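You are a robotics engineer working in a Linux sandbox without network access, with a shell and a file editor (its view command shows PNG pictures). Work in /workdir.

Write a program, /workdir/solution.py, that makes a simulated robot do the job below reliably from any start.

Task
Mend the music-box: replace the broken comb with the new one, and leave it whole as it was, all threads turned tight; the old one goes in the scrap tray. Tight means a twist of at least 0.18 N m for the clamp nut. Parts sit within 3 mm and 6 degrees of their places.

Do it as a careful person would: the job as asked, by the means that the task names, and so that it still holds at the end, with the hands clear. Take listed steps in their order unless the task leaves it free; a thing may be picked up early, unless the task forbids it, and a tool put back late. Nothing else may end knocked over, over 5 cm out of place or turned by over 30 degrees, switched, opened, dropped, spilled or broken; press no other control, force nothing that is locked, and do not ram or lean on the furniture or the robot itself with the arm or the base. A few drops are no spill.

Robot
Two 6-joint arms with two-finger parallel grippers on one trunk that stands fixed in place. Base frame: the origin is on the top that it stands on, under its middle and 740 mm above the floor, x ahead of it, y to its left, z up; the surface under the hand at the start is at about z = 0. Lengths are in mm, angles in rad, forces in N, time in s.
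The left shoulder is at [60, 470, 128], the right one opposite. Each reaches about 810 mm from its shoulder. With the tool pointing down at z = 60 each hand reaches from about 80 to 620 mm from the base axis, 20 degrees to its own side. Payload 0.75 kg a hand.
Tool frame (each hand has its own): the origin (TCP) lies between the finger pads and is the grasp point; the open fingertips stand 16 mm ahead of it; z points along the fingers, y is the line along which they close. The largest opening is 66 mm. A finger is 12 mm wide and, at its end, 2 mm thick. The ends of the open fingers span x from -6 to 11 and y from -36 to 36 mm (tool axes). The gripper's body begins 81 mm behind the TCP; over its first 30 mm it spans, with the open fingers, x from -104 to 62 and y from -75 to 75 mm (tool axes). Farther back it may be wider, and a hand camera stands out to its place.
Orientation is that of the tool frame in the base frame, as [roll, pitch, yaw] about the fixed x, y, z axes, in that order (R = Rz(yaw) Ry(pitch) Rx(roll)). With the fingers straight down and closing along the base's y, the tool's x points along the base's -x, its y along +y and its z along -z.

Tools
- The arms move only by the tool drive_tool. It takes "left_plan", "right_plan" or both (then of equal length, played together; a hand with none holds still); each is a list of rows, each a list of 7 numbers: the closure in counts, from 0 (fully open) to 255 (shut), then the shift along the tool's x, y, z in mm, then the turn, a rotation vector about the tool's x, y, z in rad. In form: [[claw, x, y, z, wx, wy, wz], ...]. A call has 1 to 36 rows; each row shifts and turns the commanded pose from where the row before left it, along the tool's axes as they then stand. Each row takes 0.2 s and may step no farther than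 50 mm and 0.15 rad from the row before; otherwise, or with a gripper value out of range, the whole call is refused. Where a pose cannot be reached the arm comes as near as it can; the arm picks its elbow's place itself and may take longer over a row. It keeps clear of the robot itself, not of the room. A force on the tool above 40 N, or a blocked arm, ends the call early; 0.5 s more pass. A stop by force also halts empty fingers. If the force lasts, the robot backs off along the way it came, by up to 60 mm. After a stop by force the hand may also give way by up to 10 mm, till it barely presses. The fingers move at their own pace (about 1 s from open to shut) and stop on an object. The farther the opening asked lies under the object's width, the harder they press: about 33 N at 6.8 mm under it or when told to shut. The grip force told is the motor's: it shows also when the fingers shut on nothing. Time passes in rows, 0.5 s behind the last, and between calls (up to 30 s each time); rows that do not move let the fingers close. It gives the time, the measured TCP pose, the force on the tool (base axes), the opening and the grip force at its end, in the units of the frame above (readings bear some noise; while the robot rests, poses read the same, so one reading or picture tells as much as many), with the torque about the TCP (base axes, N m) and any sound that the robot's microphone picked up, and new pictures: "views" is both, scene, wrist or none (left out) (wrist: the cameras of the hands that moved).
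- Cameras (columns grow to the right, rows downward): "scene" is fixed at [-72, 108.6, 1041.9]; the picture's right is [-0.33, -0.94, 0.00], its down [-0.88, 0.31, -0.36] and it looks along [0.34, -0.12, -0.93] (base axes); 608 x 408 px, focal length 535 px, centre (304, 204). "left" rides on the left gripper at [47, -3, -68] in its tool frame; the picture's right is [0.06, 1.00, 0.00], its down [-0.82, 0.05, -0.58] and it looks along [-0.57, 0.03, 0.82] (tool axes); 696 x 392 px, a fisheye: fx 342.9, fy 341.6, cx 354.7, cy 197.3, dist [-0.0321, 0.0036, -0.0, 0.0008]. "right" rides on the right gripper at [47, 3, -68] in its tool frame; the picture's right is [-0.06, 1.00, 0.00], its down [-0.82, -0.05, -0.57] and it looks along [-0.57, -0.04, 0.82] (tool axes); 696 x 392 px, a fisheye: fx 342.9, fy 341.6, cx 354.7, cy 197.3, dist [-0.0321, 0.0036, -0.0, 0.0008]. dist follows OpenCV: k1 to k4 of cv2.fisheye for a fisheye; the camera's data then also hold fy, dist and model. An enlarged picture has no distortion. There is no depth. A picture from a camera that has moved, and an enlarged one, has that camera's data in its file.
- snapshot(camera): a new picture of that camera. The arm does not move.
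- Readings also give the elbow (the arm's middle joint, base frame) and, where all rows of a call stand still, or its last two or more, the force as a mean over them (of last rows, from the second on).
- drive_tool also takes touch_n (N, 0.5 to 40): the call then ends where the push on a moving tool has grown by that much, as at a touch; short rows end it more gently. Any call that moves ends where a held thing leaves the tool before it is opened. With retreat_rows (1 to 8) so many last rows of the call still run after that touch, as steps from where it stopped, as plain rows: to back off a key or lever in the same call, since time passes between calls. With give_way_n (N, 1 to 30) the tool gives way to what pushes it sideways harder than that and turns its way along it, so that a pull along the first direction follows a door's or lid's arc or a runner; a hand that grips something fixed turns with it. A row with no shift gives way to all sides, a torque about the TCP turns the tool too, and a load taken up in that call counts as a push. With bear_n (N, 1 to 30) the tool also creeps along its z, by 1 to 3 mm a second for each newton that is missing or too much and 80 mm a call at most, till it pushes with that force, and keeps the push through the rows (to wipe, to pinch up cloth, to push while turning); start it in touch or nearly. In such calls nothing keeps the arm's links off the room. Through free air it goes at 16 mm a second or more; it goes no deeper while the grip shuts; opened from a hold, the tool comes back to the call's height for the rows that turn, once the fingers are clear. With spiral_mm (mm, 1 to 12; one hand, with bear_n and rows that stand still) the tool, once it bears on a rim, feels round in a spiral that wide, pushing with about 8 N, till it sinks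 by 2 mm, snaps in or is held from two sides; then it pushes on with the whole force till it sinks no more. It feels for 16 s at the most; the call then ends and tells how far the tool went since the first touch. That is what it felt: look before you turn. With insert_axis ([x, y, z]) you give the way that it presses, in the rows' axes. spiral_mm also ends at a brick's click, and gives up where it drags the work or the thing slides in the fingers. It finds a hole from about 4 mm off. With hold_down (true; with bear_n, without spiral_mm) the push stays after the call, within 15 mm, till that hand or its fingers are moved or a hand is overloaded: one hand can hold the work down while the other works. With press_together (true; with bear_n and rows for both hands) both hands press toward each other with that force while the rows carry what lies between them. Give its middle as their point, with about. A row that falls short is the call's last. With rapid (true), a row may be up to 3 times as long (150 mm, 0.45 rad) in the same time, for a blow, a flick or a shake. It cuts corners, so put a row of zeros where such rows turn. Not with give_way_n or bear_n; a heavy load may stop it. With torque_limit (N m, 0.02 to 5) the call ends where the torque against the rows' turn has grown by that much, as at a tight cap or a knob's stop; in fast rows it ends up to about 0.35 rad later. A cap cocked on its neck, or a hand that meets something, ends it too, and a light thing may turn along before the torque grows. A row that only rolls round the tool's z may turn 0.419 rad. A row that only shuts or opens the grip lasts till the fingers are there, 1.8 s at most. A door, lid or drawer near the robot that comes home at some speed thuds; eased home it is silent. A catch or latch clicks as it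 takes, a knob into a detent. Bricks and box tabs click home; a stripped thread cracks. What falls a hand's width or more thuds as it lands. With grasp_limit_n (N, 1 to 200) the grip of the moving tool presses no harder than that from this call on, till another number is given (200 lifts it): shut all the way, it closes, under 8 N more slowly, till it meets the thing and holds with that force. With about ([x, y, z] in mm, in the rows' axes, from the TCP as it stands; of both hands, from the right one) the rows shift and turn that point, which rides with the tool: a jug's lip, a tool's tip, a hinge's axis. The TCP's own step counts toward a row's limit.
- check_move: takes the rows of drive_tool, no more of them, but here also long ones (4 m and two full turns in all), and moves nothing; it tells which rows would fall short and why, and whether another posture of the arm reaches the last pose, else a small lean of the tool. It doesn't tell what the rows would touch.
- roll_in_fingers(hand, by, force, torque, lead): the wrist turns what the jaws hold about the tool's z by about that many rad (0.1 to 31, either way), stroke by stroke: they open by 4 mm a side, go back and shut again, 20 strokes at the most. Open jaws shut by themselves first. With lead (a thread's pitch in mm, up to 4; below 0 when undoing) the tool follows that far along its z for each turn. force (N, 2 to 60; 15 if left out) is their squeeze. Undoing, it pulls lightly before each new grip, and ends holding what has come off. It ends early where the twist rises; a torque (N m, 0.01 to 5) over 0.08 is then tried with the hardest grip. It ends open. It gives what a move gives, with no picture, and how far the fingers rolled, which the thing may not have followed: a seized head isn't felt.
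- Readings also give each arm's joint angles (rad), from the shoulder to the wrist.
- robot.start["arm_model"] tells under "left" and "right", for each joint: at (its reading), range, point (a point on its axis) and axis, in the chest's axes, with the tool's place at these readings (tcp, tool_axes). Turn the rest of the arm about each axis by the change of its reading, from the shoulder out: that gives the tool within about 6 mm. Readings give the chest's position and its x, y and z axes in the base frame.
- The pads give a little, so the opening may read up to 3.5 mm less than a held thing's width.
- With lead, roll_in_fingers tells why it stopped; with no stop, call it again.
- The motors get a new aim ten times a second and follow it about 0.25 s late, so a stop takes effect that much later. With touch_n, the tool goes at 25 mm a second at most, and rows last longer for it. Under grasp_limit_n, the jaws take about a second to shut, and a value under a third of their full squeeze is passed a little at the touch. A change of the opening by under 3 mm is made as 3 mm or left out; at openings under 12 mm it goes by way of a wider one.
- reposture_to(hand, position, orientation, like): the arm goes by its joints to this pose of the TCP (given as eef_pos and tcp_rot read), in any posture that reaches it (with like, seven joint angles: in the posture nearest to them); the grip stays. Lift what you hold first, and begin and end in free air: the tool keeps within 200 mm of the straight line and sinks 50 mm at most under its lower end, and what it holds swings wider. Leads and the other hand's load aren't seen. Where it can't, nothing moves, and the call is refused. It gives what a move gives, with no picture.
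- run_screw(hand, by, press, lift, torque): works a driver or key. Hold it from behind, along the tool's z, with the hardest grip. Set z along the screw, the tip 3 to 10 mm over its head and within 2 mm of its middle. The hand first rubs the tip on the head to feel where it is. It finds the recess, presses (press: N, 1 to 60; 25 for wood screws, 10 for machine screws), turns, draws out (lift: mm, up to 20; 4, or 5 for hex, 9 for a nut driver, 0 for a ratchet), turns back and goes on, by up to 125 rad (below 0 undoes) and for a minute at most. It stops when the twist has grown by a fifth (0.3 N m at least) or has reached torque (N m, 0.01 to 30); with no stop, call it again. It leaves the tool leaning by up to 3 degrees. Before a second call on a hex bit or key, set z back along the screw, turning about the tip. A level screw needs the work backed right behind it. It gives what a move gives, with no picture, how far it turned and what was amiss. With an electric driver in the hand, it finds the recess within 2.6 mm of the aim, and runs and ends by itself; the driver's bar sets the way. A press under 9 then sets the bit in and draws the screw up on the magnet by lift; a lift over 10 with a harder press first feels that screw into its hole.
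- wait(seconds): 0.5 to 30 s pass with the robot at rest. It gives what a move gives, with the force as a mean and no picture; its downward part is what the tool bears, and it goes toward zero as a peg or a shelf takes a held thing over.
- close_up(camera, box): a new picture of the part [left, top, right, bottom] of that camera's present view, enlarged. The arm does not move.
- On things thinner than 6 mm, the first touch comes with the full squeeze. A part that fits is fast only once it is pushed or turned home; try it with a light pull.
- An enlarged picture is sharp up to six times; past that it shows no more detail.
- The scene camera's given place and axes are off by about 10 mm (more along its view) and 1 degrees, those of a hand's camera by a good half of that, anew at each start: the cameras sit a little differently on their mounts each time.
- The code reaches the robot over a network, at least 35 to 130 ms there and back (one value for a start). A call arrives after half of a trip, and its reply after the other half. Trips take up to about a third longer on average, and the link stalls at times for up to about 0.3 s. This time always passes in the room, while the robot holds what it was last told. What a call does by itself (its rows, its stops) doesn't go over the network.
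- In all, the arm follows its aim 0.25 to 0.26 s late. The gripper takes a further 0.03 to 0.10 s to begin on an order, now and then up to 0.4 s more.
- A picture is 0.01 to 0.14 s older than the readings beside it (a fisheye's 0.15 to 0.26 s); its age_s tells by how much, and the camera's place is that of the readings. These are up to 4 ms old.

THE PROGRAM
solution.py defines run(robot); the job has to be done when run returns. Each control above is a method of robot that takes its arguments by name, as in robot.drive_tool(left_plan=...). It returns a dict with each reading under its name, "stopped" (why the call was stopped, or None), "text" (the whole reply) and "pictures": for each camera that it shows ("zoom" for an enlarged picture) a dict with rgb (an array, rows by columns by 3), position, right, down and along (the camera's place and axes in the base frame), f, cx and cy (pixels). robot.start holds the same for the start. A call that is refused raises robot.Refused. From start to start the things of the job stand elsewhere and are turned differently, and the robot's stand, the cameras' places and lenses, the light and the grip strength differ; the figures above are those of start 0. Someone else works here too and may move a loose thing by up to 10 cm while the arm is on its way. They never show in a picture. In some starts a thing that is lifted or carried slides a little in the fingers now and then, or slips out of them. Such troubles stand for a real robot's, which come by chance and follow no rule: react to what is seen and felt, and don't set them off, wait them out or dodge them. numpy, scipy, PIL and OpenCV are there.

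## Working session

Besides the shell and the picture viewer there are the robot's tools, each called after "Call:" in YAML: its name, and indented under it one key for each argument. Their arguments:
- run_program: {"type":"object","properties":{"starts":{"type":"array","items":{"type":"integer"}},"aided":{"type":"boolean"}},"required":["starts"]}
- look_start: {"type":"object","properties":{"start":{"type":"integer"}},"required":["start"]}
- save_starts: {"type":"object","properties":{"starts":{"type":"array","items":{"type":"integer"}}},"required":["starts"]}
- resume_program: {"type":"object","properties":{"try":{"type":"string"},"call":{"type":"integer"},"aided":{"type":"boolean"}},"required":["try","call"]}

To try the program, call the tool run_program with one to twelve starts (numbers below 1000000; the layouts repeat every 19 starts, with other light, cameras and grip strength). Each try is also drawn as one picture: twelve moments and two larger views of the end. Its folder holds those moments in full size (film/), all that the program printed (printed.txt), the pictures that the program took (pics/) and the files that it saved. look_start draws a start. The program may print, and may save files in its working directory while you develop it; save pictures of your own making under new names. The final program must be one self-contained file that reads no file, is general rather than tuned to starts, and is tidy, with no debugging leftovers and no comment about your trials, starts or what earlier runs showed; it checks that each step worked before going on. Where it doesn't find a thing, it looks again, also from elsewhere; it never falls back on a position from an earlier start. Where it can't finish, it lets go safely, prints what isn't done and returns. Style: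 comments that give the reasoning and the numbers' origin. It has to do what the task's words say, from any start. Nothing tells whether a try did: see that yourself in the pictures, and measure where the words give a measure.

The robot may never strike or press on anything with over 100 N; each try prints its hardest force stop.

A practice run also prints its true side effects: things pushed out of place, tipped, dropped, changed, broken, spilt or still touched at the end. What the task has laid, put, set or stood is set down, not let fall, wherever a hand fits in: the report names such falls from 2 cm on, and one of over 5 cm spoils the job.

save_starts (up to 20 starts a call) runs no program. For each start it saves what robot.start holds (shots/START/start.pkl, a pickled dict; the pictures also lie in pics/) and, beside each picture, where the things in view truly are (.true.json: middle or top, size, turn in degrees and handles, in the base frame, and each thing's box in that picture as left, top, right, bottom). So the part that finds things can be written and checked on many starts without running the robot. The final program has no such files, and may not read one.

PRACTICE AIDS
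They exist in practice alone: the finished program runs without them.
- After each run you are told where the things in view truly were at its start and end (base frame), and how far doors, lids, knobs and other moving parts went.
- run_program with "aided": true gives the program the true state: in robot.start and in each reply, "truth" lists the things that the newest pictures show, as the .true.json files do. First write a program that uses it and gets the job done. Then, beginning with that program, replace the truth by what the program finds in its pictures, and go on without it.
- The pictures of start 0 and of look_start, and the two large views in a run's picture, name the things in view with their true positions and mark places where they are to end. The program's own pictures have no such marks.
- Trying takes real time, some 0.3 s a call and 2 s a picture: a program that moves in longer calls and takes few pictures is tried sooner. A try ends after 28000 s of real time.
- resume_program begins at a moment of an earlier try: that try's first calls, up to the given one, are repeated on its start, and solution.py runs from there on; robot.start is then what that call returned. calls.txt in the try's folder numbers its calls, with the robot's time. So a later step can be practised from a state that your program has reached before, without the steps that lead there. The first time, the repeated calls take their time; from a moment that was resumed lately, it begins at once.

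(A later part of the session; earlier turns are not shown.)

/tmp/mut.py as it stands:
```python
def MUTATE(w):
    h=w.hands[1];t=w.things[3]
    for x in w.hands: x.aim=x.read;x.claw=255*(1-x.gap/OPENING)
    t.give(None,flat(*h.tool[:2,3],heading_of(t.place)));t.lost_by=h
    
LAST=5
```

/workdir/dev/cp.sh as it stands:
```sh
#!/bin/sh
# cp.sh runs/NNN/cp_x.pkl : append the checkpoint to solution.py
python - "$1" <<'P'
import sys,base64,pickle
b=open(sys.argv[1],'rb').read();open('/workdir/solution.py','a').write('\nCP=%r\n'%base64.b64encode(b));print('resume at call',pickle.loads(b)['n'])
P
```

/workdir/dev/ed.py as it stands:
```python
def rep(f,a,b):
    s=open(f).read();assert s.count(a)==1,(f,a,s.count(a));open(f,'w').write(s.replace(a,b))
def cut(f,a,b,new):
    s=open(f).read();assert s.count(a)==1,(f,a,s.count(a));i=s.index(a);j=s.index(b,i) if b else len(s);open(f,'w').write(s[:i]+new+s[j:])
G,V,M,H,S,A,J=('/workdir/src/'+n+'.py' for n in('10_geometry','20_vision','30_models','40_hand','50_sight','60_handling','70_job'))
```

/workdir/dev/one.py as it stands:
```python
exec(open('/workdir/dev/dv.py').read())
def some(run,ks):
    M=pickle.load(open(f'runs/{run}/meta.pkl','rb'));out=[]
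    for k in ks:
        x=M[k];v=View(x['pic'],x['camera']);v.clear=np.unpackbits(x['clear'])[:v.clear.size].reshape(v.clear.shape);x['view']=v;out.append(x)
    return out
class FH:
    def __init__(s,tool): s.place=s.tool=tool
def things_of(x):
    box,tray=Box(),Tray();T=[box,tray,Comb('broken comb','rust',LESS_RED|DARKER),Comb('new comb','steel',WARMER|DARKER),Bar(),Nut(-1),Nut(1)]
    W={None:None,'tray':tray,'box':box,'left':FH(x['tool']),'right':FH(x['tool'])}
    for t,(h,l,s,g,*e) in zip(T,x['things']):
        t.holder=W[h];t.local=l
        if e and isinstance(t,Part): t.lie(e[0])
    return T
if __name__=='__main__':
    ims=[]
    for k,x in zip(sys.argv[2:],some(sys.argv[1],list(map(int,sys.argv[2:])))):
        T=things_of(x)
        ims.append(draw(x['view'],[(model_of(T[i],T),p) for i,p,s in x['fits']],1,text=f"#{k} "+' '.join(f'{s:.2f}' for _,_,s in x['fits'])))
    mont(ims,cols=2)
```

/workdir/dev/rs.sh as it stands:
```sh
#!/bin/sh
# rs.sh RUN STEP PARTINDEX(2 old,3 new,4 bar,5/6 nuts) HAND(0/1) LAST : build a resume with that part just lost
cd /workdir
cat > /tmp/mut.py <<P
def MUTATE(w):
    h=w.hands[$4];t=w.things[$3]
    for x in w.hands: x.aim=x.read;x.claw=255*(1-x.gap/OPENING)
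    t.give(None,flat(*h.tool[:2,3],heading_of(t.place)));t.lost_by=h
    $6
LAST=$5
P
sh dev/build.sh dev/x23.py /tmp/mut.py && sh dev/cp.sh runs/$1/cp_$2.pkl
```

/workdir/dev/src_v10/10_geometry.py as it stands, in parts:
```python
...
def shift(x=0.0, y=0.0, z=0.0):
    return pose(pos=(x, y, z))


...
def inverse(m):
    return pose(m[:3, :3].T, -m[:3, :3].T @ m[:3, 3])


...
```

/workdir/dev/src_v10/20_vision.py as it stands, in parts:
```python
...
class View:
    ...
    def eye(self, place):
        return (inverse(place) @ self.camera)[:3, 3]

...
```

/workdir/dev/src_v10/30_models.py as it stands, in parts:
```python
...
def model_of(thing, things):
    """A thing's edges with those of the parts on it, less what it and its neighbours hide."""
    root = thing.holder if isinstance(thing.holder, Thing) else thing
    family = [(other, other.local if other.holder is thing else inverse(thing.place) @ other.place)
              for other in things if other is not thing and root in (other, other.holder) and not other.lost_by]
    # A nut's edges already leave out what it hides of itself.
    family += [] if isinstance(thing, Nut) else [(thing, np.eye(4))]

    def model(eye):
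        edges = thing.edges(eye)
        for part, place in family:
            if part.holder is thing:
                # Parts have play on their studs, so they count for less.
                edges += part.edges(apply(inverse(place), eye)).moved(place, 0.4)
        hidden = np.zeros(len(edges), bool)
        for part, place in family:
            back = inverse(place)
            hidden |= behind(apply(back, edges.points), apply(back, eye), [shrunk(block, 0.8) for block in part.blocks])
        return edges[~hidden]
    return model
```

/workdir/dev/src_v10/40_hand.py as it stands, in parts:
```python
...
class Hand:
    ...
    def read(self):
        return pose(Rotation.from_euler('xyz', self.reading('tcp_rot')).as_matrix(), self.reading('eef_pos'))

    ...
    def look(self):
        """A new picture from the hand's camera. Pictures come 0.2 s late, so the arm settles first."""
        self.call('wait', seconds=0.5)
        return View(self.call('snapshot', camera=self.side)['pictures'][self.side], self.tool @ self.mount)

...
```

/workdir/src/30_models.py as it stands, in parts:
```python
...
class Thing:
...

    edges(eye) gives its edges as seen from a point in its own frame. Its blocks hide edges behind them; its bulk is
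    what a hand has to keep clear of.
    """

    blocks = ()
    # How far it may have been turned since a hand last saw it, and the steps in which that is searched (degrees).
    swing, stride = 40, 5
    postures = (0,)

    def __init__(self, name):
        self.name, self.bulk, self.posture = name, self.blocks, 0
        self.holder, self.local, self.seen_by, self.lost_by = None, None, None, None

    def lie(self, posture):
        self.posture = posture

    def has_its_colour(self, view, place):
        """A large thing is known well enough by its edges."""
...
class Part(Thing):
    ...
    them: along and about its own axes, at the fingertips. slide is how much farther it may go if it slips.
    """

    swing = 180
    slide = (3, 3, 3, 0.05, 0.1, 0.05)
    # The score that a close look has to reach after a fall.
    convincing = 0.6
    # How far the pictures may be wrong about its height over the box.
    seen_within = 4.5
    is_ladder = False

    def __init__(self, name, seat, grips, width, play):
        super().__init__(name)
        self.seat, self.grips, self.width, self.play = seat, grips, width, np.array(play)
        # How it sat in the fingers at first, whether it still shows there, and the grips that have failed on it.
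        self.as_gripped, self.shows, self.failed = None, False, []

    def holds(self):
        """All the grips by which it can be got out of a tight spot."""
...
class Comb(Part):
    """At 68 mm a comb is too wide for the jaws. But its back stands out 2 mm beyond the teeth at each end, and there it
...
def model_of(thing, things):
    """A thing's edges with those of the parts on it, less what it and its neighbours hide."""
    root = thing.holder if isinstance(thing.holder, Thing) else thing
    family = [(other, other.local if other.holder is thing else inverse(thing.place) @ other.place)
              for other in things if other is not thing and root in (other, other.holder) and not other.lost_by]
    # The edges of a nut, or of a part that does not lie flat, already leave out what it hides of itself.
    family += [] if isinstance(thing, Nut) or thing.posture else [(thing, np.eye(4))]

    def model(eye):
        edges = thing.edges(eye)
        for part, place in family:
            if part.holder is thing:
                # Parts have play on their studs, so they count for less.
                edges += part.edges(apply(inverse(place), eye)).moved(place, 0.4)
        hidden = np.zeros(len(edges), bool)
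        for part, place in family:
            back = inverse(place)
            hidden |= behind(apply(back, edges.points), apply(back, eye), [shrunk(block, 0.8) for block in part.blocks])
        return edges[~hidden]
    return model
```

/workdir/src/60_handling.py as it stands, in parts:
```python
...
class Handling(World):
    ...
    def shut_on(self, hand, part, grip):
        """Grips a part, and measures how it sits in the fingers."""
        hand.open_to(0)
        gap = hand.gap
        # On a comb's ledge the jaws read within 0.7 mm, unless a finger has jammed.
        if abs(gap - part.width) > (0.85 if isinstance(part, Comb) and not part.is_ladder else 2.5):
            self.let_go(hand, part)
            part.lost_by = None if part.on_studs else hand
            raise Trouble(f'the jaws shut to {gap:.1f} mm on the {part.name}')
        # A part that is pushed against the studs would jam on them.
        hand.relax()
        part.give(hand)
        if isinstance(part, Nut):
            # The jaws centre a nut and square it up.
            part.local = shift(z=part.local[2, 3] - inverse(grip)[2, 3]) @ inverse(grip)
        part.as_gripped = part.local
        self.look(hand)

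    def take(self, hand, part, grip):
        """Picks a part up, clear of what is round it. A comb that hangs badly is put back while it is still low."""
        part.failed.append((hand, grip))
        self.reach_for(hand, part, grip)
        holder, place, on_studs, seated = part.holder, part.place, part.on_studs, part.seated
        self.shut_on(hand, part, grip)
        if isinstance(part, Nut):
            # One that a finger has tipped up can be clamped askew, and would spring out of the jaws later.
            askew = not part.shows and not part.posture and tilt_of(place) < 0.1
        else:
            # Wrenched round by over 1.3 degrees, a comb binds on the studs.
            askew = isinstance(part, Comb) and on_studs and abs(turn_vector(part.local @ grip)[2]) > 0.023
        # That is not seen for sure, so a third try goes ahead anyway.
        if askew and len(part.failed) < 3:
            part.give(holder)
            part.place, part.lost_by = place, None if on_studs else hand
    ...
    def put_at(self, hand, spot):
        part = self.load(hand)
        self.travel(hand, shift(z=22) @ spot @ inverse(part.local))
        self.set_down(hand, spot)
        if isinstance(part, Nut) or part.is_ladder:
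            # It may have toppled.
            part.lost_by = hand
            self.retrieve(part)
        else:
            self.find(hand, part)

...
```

```bash
cd /workdir && cat runs/069_start7/printed.txt; cat dev/lg.sh; cut -c1-200 runs/069_start7/log.txt | head -70
```

```text
#!/bin/sh
# lg.sh RUN FROM TO : compact log of steps FROM..TO
awk "/===== $2/{p=1} /===== $(($3+1))/{p=0} p" /workdir/runs/$1/log.txt | sed 's/music-box/box/; s/clamp //; s/   */ /g; s/\[ /[/g; s/ sp \[.*//; s/stops so far: [0-9]*, the hardest at [0-9]* N//; s/-0\. /0 /g; s/\. / /g' | grep -vE '^ truth|^CHECK|^ \[[0-9]+ [a-z_]+\] *$' | cut -c1-160
  #0 t=579 see r music-box 0.72 n=397 d [ 7.9 -2.7 -0.3 -0.1 -0.3  0.5] tcp [ 87. -36. 204.] sp [0.33 0.57 0.41]
  #0 fallen r new comb | 0.88 p1 [219.  30.  26.] h-116 t4 | 0.62 p1 [219.  31.  25.] h-116 t3 | 0.52 p1 [219.  30.  19.] h-116 t6
   truth [('new comb', [226.0, 23.0, 52.0], -116.0, 51), ('broken comb', [278.0, 349.0, 9.0], 84.0, 0)]
  #1 t=584 see r music-box 0.61 n=228 d [-0.7  0.9  0.3 -0.2 -0.1 -0.3] tcp [ 20.4 -28.8 146.1] sp [0.45 0.3  0.5 ]
  #1 fallen r new comb | 0.89 p1 [217.  29.  28.] h-116 t4 | 0.89 p1 [217.  29.  28.] h-116 t4 | 0.89 p1 [217.  29.  28.] h-116 t4
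   truth [('new comb', [226.0, 23.0, 52.0], -116.0, 51), ('broken comb', [278.0, 349.0, 9.0], 84.0, 0)]
  #2 t=599 see l music-box 0.60 n=124 d [ 1.6  6.1 -3.2  0.2 -0.4  0.3] tcp [-11.5 -47.5 154.5] sp [0.86 0.89 1.02]
  #3 t=602 see l music-box 0.68 n=134 d [-1.3  0.5  0.8 -0.2 -0.4  0.2] tcp [-13.3 -55.2 131.7] sp [0.83 0.62 0.57]
  #4 t=604 see l music-box 0.63 n=127 d [-0.5  0.   0.   0.  -0.1 -0. ] tcp [-13.1 -55.4 129.1] sp [0.67 0.46 0.42]
  #5 t=608 see l music-box 0.50 n=169 d [-7.1  1.1  1.3  0.4 -0.9  0. ] tcp [-17.7 -53.  101.9] sp [0.17 0.3  0.21]
  #6 t=613 see l music-box 0.62 n=458 d [-7.4 -5.2  2.4 -0.1 -0.3 -0.3] tcp [-130.8   -1.   197.2] sp [0.23 0.45 0.31]
  #7 t=617 see l music-box 0.60 n=101 d [ 7.8  4.2 -1.1  1.2  1.1  0.3] tcp [ -3.  -48.1 133.8] sp [0.75 0.78 0.86]
  #8 t=620 see l music-box 0.50 n=131 d [-1.3 -0.3 -0.4 -0.2 -0.4 -0.1] tcp [-12.3 -56.  120.9] sp [0.28 0.48 0.42]
  #9 t=625 see l music-box 0.55 n=166 d [-5.9  2.4  0.5 -0.2 -1.2  0.1] tcp [-17.1 -52.9 105.3] sp [0.17 0.33 0.23]
  #10 t=630 see l music-box 0.54 n=213 d [-0.1  0.4  0.4  0.1 -0.3 -0.1] tcp [-12.7 -52.6 100. ] sp [0.15 0.3  0.23]
  #11 t=637 held l new comb 0.61 n=66 [-1.  10.1  0.4 -0.7 -0.4  0.5] gap 9.6
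  set down new comb [-14.49] F [-0.6 -1.4  5.6] T [ 0.28 -0.19  0.04] z 38.9
  let go new comb [-1.38 -0.48 -0.01] F [-0.8  0.2 -0.8] T [-0.01 -0.04  0.04] z 38.4
  let go new comb [ 0.12  2.46 -1.68] F [-6.  -6.1 -5.7] T [-0.04 -0.19  0.2 ] z 41.2
  let go new comb [ 1.6  -0.27 -3.42] F [-1.7 -4.9 -5.7] T [ 0.07  0.2  -0.22] z 40.0
  let go new comb [-0.21 -0.53 -7.28] F [-3.5 -5.2 -7.1] T [ 0.06  0.18 -0.18] z 42.8
  gone new comb [ -2.68  16.27 -46.59] F [ 0.3 -1.  -6.3] T [-0.03  0.04 -0.07] z 81.0
  #12 t=673 see l music-box 0.76 n=258 d [-2.4 -2.1  5.1 -1.4  1.2 -0.1] tcp [ -79.1 -240.5  207. ] sp [1.42 1.98 1.62]
  #12 fallen l new comb | 0.92 p0 [ 53. 151.   2.] h-113 t1 | 0.92 p0 [ 53. 151.   3.] h-113 t1 | 0.92 p0 [ 53. 151.   2.] h-113 t1
   truth [('new comb', [63.0, 155.0, 5.0], -113.0, 0), ('broken comb', [278.0, 349.0, 9.0], 84.0, 0)]
  #13 t=677 see l music-box 0.50 n=69 d [ 0.2  4.1 -1.1 -0.5  0.6 -1.5] tcp [ -73.6 -210.7  113.9] sp [2.24 1.22 1.86]
  #13 fallen l new comb | 0.90 p0 [ 55. 152.   2.] h-113 t1 | 0.56 p0 [ 55. 151.   1.] h67 t8 | 0.47 p0 [ 48. 134.   2.] h67 t3
   truth [('new comb', [63.0, 155.0, 5.0], -113.0, 0), ('broken comb', [278.0, 349.0, 9.0], 84.0, 0)]
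CHECKPOINT 5 416
===== 5 fit the new comb
  #14 t=683 see l new comb 0.91 n=125 d [-1.5  1.7 -1.1 -0.1 -0.7  0.2] tcp [-40.7 -10.6 145.3] sp [0.65 1.24 0.6 ]
  #15 t=686 see l new comb 0.83 n=102 d [-0.4 -2.4 -0.3 -0.1 -0.2 -0.3] tcp [-70.  -23.1  67.2] sp [0.21 0.39 0.85]
  #16 t=690 see l new comb 0.86 n=101 d [ 0.  -1.2 -0.2  0.3  0.1 -0.2] tcp [-66.4 -21.2  31.2] sp [0.38 0.17 0.8 ]
  #17 t=694 see l new comb 0.88 n=102 d [ 0.3  0.1  0.1  0.1 -0.   0. ] tcp [-68.4 -22.2  31.3] sp [0.29 0.15 0.59]
  #18 t=696 see l new comb 0.85 n=101 d [-0.3 -0.4 -0.1 -0.   0.  -0. ] tcp [-67.1 -20.3  19.9] sp [0.39 0.13 0.64]
  nestle new comb [ 4.5   0.68 -2.77 -0.1  -0.22 -0.35] F [0.  0.1 4.8] T [ 0.27 -0.06 -0.03] z 19.9
  #19 t=700 see l new comb 0.72 n=87 d [-1.8 -1.  -0.9  0.3 -0.2  0.8] tcp [-63.7 -19.3  17.2] sp [0.38 0.12 0.59]
  nestle new comb [ 1.03  1.74 -0.14 -0.35 -0.21 -0.56] F [1.6 7.1 5.2] T [ 0.14  0.11 -0.03] z 17.2
  #20 t=702 see l new comb 0.82 n=98 d [-2.6  0.7 -0.7 -0.  -0.4  0.8] tcp [-62.9 -19.9  16.5] sp [0.32 0.1  0.5 ]
  nestle new comb [ 0.18  1.14  0.49  0.   -0.5  -1.1 ] F [ 0.9  7.5 -0.4] T [-0.18 -0.04 -0.03] z 16.5
  #21 t=705 held l new comb 0.86 n=95 [ 0.7 -0.1  0.2  0.3 -0.5 -1.6] gap 24.3
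  unhook new comb [ -87.05 -235.5     0.09   -3.06 -236.66    0.17    0.44] F [-0.5 -3.9 -5.9] T [ 0.45 -0.03  0.05] z 16.9
  #22 t=708 held l new comb 0.85 n=94 [ 0.9 -0.1  0.1 -0.1 -0.6 -1.6] gap 24.3
  #23 t=713 held l new comb 0.83 n=92 [ 1.1 -0.3 -0.   0.5 -0.8 -1.6] gap 24.3
  #23 t=713 see l music-box 0.78 n=144 d [ 1.9 -7.   1.3 -0.4  3.9  0.8] tcp [-118.2  -47.3  117.5] sp [0.56 0.44 0.43]
  #24 t=716 held l new comb 0.86 n=95 [ 1.  -0.3  0.   0.5 -0.8 -1.6] gap 24.3
  #24 t=716 see l music-box 0.66 n=125 d [-0.9  0.6 -3.  -0.4 -0.8 -0.2] tcp [-67.4 -34.6 118.6] sp [1.09 0.46 0.61]
  holes new comb [-3.52  1.34 59.93 -3.53  0.37 61.05] F [-4.9  8.8 -5. ] T [-0.07 -0.25 -0.06] z 118.6
  #25 t=720 held l new comb 0.86 n=95 [ 1.  -0.3  0.   0.1 -0.9 -1.6] gap 24.3
  #25 t=720 see l music-box 0.68 n=142 d [-1.  -1.2 -1.4  0.5 -0.1 -0.2] tcp [-61.4 -36.1  91.6] sp [0.58 0.27 0.63]
  holes new comb [ 2.3   0.24 32.6   2.3  -0.14 32.63] F [0.2 0.9 0.5] T [ 0.44  0.03 -0.01] z 91.6
  #26 t=724 held l new comb 0.85 n=94 [ 1.  -0.3  0.   0.5 -1.1 -1.6] gap 24.3
  #26 t=724 see l music-box 0.67 n=143 d [-0.1 -0.4  0.2  0.1  0.  -0.1] tcp [-62.9 -35.8  90.5] sp [0.37 0.22 0.42]
  holes new comb [ 0.73  0.71 31.46  0.73  0.73 31.36] F [ 0.1 -0.3  0.2] T [ 0.25 -0.1  -0.1 ] z 90.5
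  #27 t=728 held l new comb 0.82 n=91 [ 1.  -0.2  0.1  0.3 -1.2 -1.6] gap 24.3
  #27 t=728 see l music-box 0.66 n=144 d [ 0.2 -0.   0.1  0.1 -0.1  0.1] tcp [-63.1 -35.5  91.5] sp [0.37 0.23 0.41]
  holes new comb [ 0.72  0.75 32.61  0.72  0.86 33.06] F [-0.8 -0.7  1.2] T [ 0.49  0.03 -0.02] z 91.5
  #28 t=732 held l new comb 0.85 n=94 [ 1.1 -0.3 -0.1  0.2 -1.3 -1.6] gap 24.3
  #28 t=732 see l music-box 0.64 n=145 d [-0.2 -0.1 -0.2 -0.  -0.1 -0.1] tcp [-63.5 -36.7  90.1] sp [0.36 0.22 0.42]
  holes new comb [ 0.31 -0.51 31.02  0.31 -0.8  30.97] F [-0.9  1.8  0.5] T [ 0.3  -0.06 -0.04] z 90.1
   [464 drive_tool] stopped in row 12 (left hand): TOUCH; CP now lies on the row's line, as far along as the tool got
  #29 t=737 held l new comb 0.84 n=93 [ 1.1 -0.3  0.1  0.2 -1.5 -1.5] gap 24.3
  #29 t=737 see l music-box 0.65 n=132 d [-0.3 -0.  -0.2 -0.1 -0.1  0.1] tcp [-63.7 -36.6  81.2] sp [0.36 0.19 0.46]
  holes new comb [ 0.07 -0.33 22.22  0.07 -0.44 22.09] F [ 1.  -0.6 -0.4] T [-0.01 -0.19 -0.01] z 81.2
   [467 drive_tool] the left tool went since the first touch: [-1.3, -0.9, -25.1] | stopped in row 2 (left hand): it sank and bears again, or is held from two sides; CP is now the measured o
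  #30 t=757 held l new comb 0.68 n=77 [ 1.  -0.4  0.2 -0.3 -1.6 -1.5] gap 24.3
  #30 t=757 see l music-box 0.41 n=121 d [-0.9 -0.3  1.   0.4 -0.1 -0.3] tcp [-63.4 -37.6  57.1] sp [0.19 0.16 0.44]
  holes new comb [ 0.48 -1.5  -1.53  0.47 -2.36 -0.65] F [ 1.4 -2.5  0.8] T [0.37 0.08 0.03] z 57.1
  let go new comb [-2.53  0.55  0.1 ] F [ 0.9 -4.   0.4] T [ 0.29  0.06 -0.04] z 57.0
  let go new comb [ 1.94 -1.45  2.41] F [ 3.1 -9.1 -3.8] T [-0.27 -0.1   0.02] z 54.7
```

View /workdir/runs/069_start7/film.png

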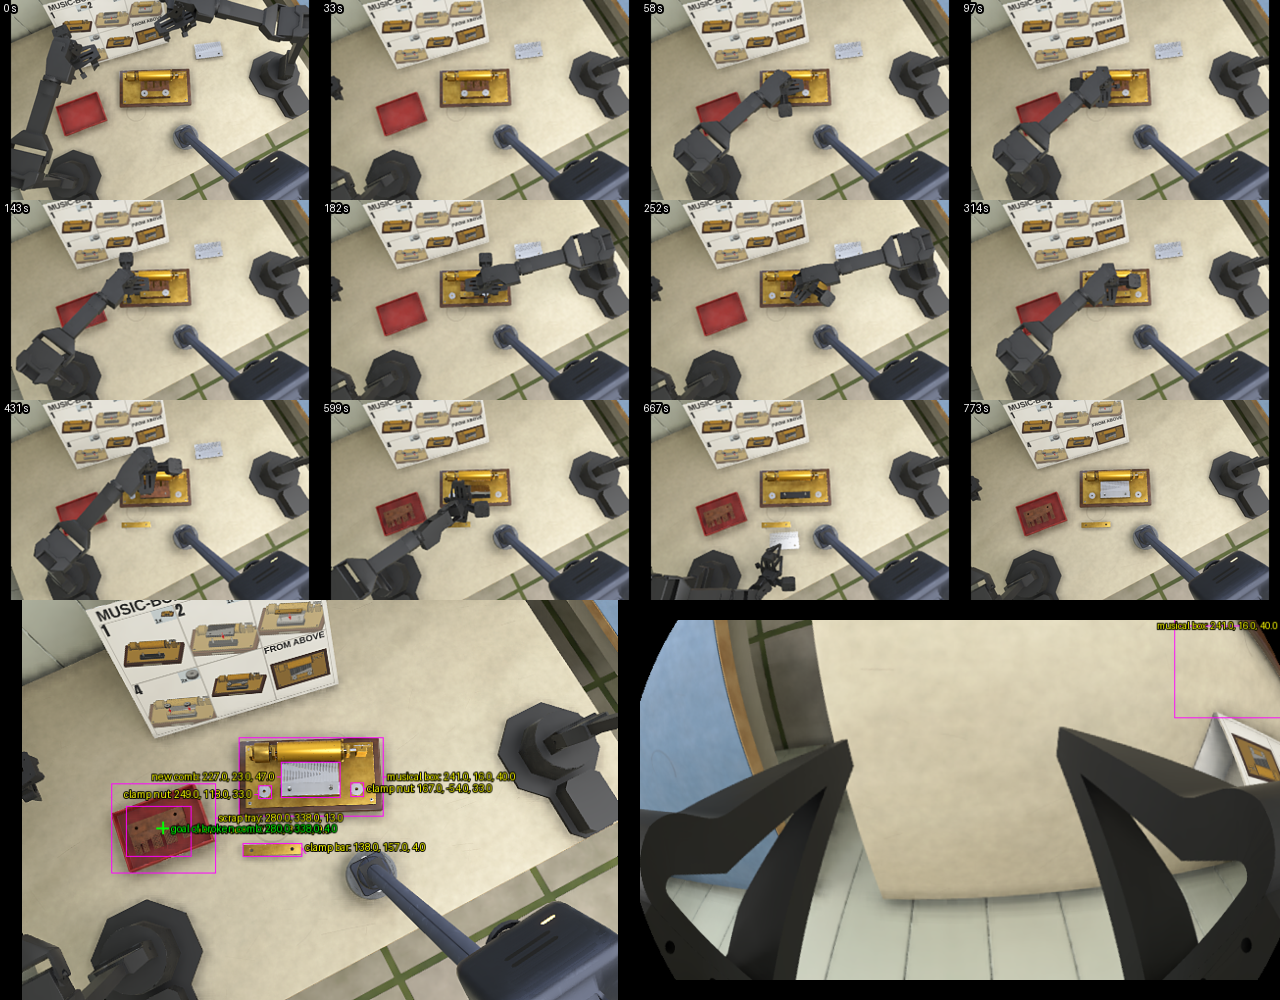

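```bash
cd /workdir && python dev/one.py 069_start7 4 5 10 11
```

```text
(no output)
```

View /tmp/m0.png

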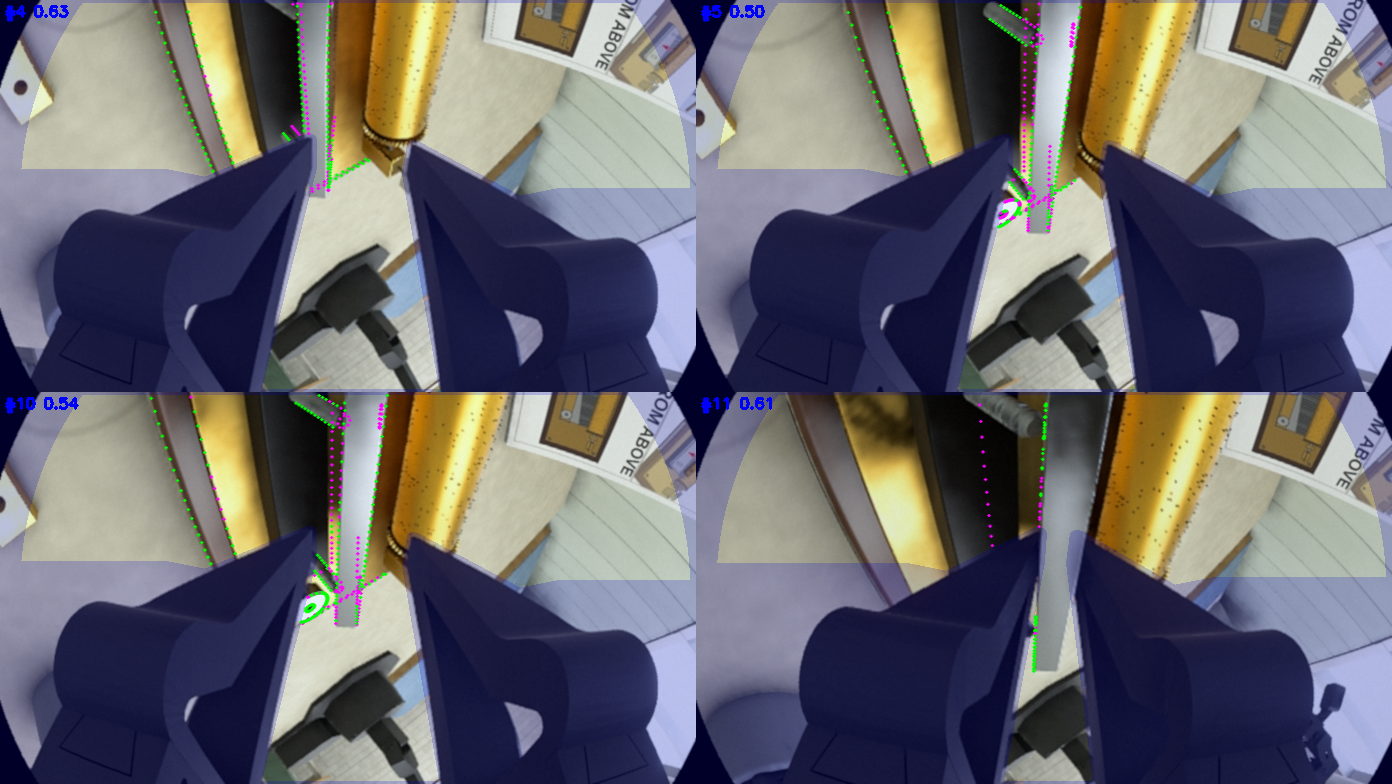

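```bash
cd /workdir && python - <<'E'
exec(open('dev/ed.py').read())
rep(M,"""    # The edges of a nut, or of a part that does not lie flat, already leave out what it hides of itself.
    family += [] if isinstance(thing, Nut) or thing.posture else [(thing, np.eye(4))]""","""    # A nut's edges already leave out what it hides of itself.
    family += [] if isinstance(thing, Nut) else [(thing, np.eye(4))]""")
rep(M,"""            back = inverse(place)
""","""            back = inverse(place @ Comb.ladder if part.is_ladder else place)
""")
rep(M,"""    seen_within = 4.5
    is_ladder = False
""","""    seen_within = 4.5
""")
rep(M,"""    postures = (0,)

""","""    postures, is_ladder = (0,), False

""")
rep(A,'''        """Grips a part, and measures how it sits in the fingers."""
''','')
rep(A,"""        if isinstance(part, Nut):
            # The jaws centre a nut and square it up.
            part.local = shift(z=part.local[2, 3] - inverse(grip)[2, 3]) @ inverse(grip)
        part.as_gripped = part.local
        self.look(hand)
""","""        if isinstance(part, Nut) or part.is_ladder:
            # The jaws centre it and square it up.
            part.local = shift(z=part.local[2, 3] - inverse(grip)[2, 3]) @ inverse(grip)
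        part.as_gripped = part.local
""")
rep(A,"""        self.shut_on(hand, part, grip)
        if isinstance(part, Nut):""","""        self.shut_on(hand, part, grip)
        self.look(hand)
        if isinstance(part, Nut):""")
E
grep -n "shut_on" src/*.py dev/x2*.py; python dev/cb.py 068_start4 068_start7 068_start13 | grep -v " cla "; sh dev/rs.sh 068_start13 4 2 0 4
```

```text
src/60_handling.py:312:    def shut_on(self, hand, part, grip):
src/60_handling.py:333:        self.shut_on(hand, part, grip)
src/60_handling.py:584:        self.shut_on(hand, comb, grip)
dev/x22.py:16:                w.shut_on(hand,c,grip)
068/4  75 new O 1.0 t51 | 0.85 p0 t51 dz-4L | 0.63 p0 t51 dz-2L [-15. -18. -25.]
068/4  76 new O 0.4 t51 | 0.80 p0 t51 dz-1L | 0.46 p0 t52 dz-0L [-10.  22. -24.]
068/4  77 new O 1.0 t51 | 0.87 p0 t50 dz-1L | 
068/4  78 new O 1.0 t51 | 0.83 p0 t51 dz-0L | 0.44 p0 t51 dz+0L [-14. -13. -24.]
068/4  79 new C 1.0 t51 | 0.80 p0 t51 dz-2L | 0.61 p0 t51 dz-0L [-16. -21. -24.]
068/4  80 new O 0.8 t51 | 0.77 p0 t50 dz-1L | 
068/7  79 new O 1.0 t51 | 0.91 p0 t51 dz-4L | 
068/7  80 new O 0.7 t51 | 0.89 p0 t51 dz-3L | 0.62 p0 t44 dz-3L [-15.  -3. -28.]
068/7  81 new O 1.0 t51 | 0.85 p0 t51 dz-1L | 0.45 p0 t52 dz+1L [-23. -21. -23.]
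068/7  82 new O 0.7 t51 | 0.88 p0 t51 dz-10L | 0.55 p0 t52 dz-9L [ -2.  30. -32.]
068/7  83 new O 1.0 t51 | 0.84 p0 t51 dz-1L | 0.41 p0 t 3 dz-23 [  6.   5. -28.]
068/7  84 new C 1.0 t51 | 0.85 p0 t51 dz-1L | 0.60 p0 t51 dz-2L [-23. -18. -25.]
068/13  46 bro O 1.0 t44 | 0.68 p0 t44 dz-1L | 0.42 p0 t 6 dz+23 [ 7. -2. 18.]
068/13  47 bro O 1.0 t44 | 0.64 p0 t44 dz-1L | 0.46 p0 t 1 dz+23 [13. 23. 18.]
068/13  48 bro O 1.0 t44 | 0.70 p0 t44 dz+0L | 0.45 p0 t 3 dz+21 [ 8.  1. 16.]
068/13  49 bro O 0.7 t44 | 0.72 p0 t41 dz-8L | 0.43 p0 t12 dz+27 [11.  2. 22.]
068/13  50 bro O 0.7 t44 | 0.69 p0 t41 dz-9L | 0.44 p0 t34 dz-10 [ -2.  -6. -15.]
068/13  51 bro O 0.7 t44 | 0.59 p0 t43 dz-3L | 0.43 p0 t10 dz+26 [ 7.  2. 21.]
over 25 best right 20 right [0.59 0.71 0.78] wrong [0.46 0.56 0.63]
close 7 best right 7 right [0.67 0.71 0.79] wrong [0.59 0.62 0.65]
34 s
resume at call 250
```

Call:
resume_program:
  try: "068_start13"
  call: 284
  aided: true

```text
start 13: the program ran to its end; ended at 607 s after 111 calls; force stops 0; side effects: none; picture: runs/070_start13/film.png
truly, at the start (base frame, mm): musical box middle [230.0, -31.0, 40.0], turned -130.0 degrees; new comb middle [440.0, -271.0, 5.0], turned -174.0 degrees; clamp bar middle [203.0, -8.0, 56.0], turned -130.0 degrees; clamp nut middle [230.0, 24.0, 67.0], turned -130.0 degrees; clamp nut middle [175.0, -40.0, 67.0], turned -130.0 degrees; broken comb middle [219.0, -22.0, 47.0], turned -130.0 degrees; scrap tray inside top [263.0, 297.0, 4.0], turned -121.0 degrees; scrap tray middle [263.0, 297.0, 13.0], turned -121.0 degrees; leaflet middle [618.0, 72.0, 133.0], turned -93.0 degrees
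truly, at the end (base frame, mm): musical box middle [230.0, -31.0, 40.0], turned -130.0 degrees; new comb middle [440.0, -271.0, 5.0], turned -174.0 degrees; clamp bar middle [170.0, 105.0, 4.0], turned -131.0 degrees; clamp nut middle [267.0, 63.0, 33.0], turned -42.0 degrees; clamp nut middle [140.0, -81.0, 33.0], turned 175.0 degrees; broken comb middle [256.0, 293.0, 9.0], turned 59.0 degrees; scrap tray inside top [263.0, 297.0, 4.0], turned -121.0 degrees; scrap tray middle [263.0, 297.0, 13.0], turned -121.0 degrees
[4@273] Trouble: the left arm has not got to the end of its way.
```

```bash
cd /workdir && grep -v truth runs/070_start13/log.txt | cut -c1-200 | head -42
```

```text
  #0 t=441 see l music-box 0.51 n=296 d [-0.7  0.3 -3.6  0.3 -0.8 -0. ] tcp [-93.4 -36.4 203.6] sp [0.29 0.57 0.39]
  #0 fallen l broken comb | 0.69 p1 [217. -15.  28.] h-136 t4
  #1 t=447 see l music-box 0.36 n=109 d [ 1.5  2.   4.7 -0.5  1.  -0.7] tcp [-17.1 -20.  155.6] sp [0.49 0.63 1.14]
  #1 fallen l broken comb | 0.64 p1 [217. -16.  27.] h-136 t5 | 0.40 p0 [230.   2.  60.] h49 t1 | 0.39 p0 [224.  -3.  64.] h50 t14
  #2 t=459 see l music-box 0.57 n=113 d [-4.6 -1.3  7.7 -0.4 -0.8  0. ] tcp [-18.5 -52.4 151.8] sp [0.53 0.47 0.28]
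  #3 t=462 see l music-box 0.55 n=134 d [ 1.4  0.4 -1.   0.6  0.6  0.2] tcp [-15.  -52.5 132.5] sp [0.35 0.33 0.21]
  #4 t=466 see l music-box 0.57 n=182 d [ 0.5  0.1 -0.4 -0.   0.2  0. ] tcp [-14.8 -53.3 119.3] sp [0.2  0.2  0.16]
  #5 t=470 see l music-box 0.42 n=123 d [-0.7 -3.9 -0.8 -0.9  1.9  1.1] tcp [-12.2 -54.5  94.7] sp [0.15 0.3  0.19]
   [273 drive_tool] left hand out of reach, approached as far as the arm can: row 1 (row 1: the arm can't take that pose from this posture; short by 32.0 mm and 0.0 rad)
!!!! Trouble: the left arm has not got to the end of its way.
  #6 t=480 see l music-box 0.59 n=125 d [-1.6 -0.2  1.6 -0.8 -0.5 -0.3] tcp [-14.7 -54.3 154.9] sp [0.51 0.46 0.27]
  #7 t=483 see l music-box 0.58 n=123 d [-0.8  0.2 -0.2  0.1 -0.  -0.1] tcp [-12.9 -47.9 138.1] sp [0.43 0.39 0.25]
  #8 t=486 see l music-box 0.58 n=173 d [ 2.4 -0.  -1.   0.7  0.4  0.3] tcp [-12.4 -52.1 121.1] sp [0.25 0.23 0.18]
  #9 t=490 see l music-box 0.59 n=197 d [-0.7  0.4 -0.6 -0.1  0.3  0.3] tcp [-13.3 -54.1 118.3] sp [0.18 0.19 0.16]
  #10 t=494 see l music-box 0.64 n=238 d [-4.2 -3.6 -2.6 -0.5  1.3  0.6] tcp [-19.1 -54.4  95.2] sp [0.25 0.12 0.45]
  #11 t=499 see l music-box 0.57 n=226 d [-0.  -1.5 -1.6 -0.8  0.4 -0.2] tcp [-13.9 -54.1  91.6] sp [0.13 0.34 0.21]
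   [300 drive_tool] stopped in row 8 (left hand): TOUCH; CP now lies on the row's line, as far along as the tool got
   [301 drive_tool] stopped in row 29 (left hand): TOUCH; CP now lies on the row's line, as far along as the tool got
  set down broken comb [1.68] F [0.3 0.5 0.9] T [-0.06  0.21 -0.01] z 48.0
  let go broken comb [-1.47  0.44  0.3 ] F [ 1.5 -2.6  0.2] T [ 0.07 -0.18 -0.01] z 47.6
  let go broken comb [ 0.34  0.42 -1.59] F [ 2.8 -7.3 -6.9] T [ 0.01 -0.18  0.11] z 49.3
  let go broken comb [ 1.79 -0.07 -3.28] F [ 2.3 -7.7 -6.6] T [-0.03 -0.17  0.24] z 51.1
  let go broken comb [-0.16 -0.46 -7.02] F [ 2.2 -8.  -5. ] T [-0.01 -0.19  0.28] z 53.5
  gone broken comb [  8.28 -12.47 -46.49] F [-2.6 -1.9 -8. ] T [-0.05 -0.17  0.28] z 90.6
  #12 t=536 see l music-box 0.71 n=358 d [ 4.6  4.1  1.4  0.4 -2.2 -0.6] tcp [ -16.1 -270.7  204.5] sp [0.68 0.7  1.35]
  #12 fallen l broken comb | 0.76 p0 [ 56. 149.   3.] h166 t1 | 0.76 p0 [ 55. 149.   3.] h166 t1 | 0.75 p0 [ 55. 149.   4.] h166 t2
  #13 t=541 see l music-box 0.76 n=412 d [ 0.8 -0.1 -1.6  0.2  0.2 -0. ] tcp [  -7.1 -268.3  115.2] sp [0.73 0.37 0.95]
  #13 fallen l broken comb | 0.80 p0 [ 58. 149.   1.] h166 t1 | 0.77 p0 [ 58. 148.   0.] h166 t1 | 0.52 p0 [ 56. 149.   3.] h-14 t6
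CHECKPOINT 4 314
===== 4 put the broken comb in the scrap tray
  #14 t=547 see l broken comb 0.81 n=106 d [ 1.3 -1.  -1.   0.2  0.6  0.1] tcp [ 62.  -20.8 144.9] sp [0.59 1.23 0.75]
  #15 t=549 see l broken comb 0.88 n=106 d [-0.5  0.1 -1.5  0.1  0.5  0.2] tcp [ 69.  -19.   65.6] sp [0.13 0.4  1.1 ]
  #16 t=553 see l broken comb 0.87 n=102 d [-0.4 -0.3  1.   0.1 -0.3 -0.2] tcp [ 68.7 -22.7  33. ] sp [0.24 0.16 0.58]
  #17 t=557 see l broken comb 0.86 n=100 d [ 0.   0.4 -0.4 -0.1 -0.   0.2] tcp [ 68.3 -21.8  33. ] sp [0.21 0.15 0.5 ]
  #18 t=560 see l broken comb 0.83 n=83 d [-0.6 -0.2 -0.5  0.1  0.2 -0. ] tcp [ 66.6 -20.6  18.5] sp [0.27 0.12 0.48]
  nestle broken comb [ 3.92 -0.41 -1.34  0.14  0.04  0.05] F [-1.1 -1.3  4.2] T [ 0.26 -0.14 -0.1 ] z 18.5
  #19 t=563 see l broken comb 0.81 n=79 d [-0.   0.2  0.  -0.1  0.  -0. ] tcp [ 62.4 -20.9  16.3] sp [0.23 0.11 0.42]
  nestle broken comb [-0.31 -0.12  0.67 -0.1   0.   -0.04] F [-1.5  0.   4.6] T [ 0.24 -0.08 -0.01] z 16.3
  #20 t=566 held l broken comb 0.80 n=74 [-0.4  0.   0.8 -0.2 -0.2  0.1] gap 24.4
  unhook broken comb [ -50.81 -220.44    0.02  -11.77 -294.81    0.14    0.08] F [ 0.1  1.4 -4.5] T [-0.21  0.3   0.1 ] z 16.3
  #21 t=569 held l broken comb 0.76 n=71 [-0.4  0.1  0.8  0.7 -0.3  0.1] gap 24.4
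  #22 t=576 held l broken comb 0.74 n=72 [ 0.2  0.1  0.7  0.1 -0.6  0.1] gap 24.4
```

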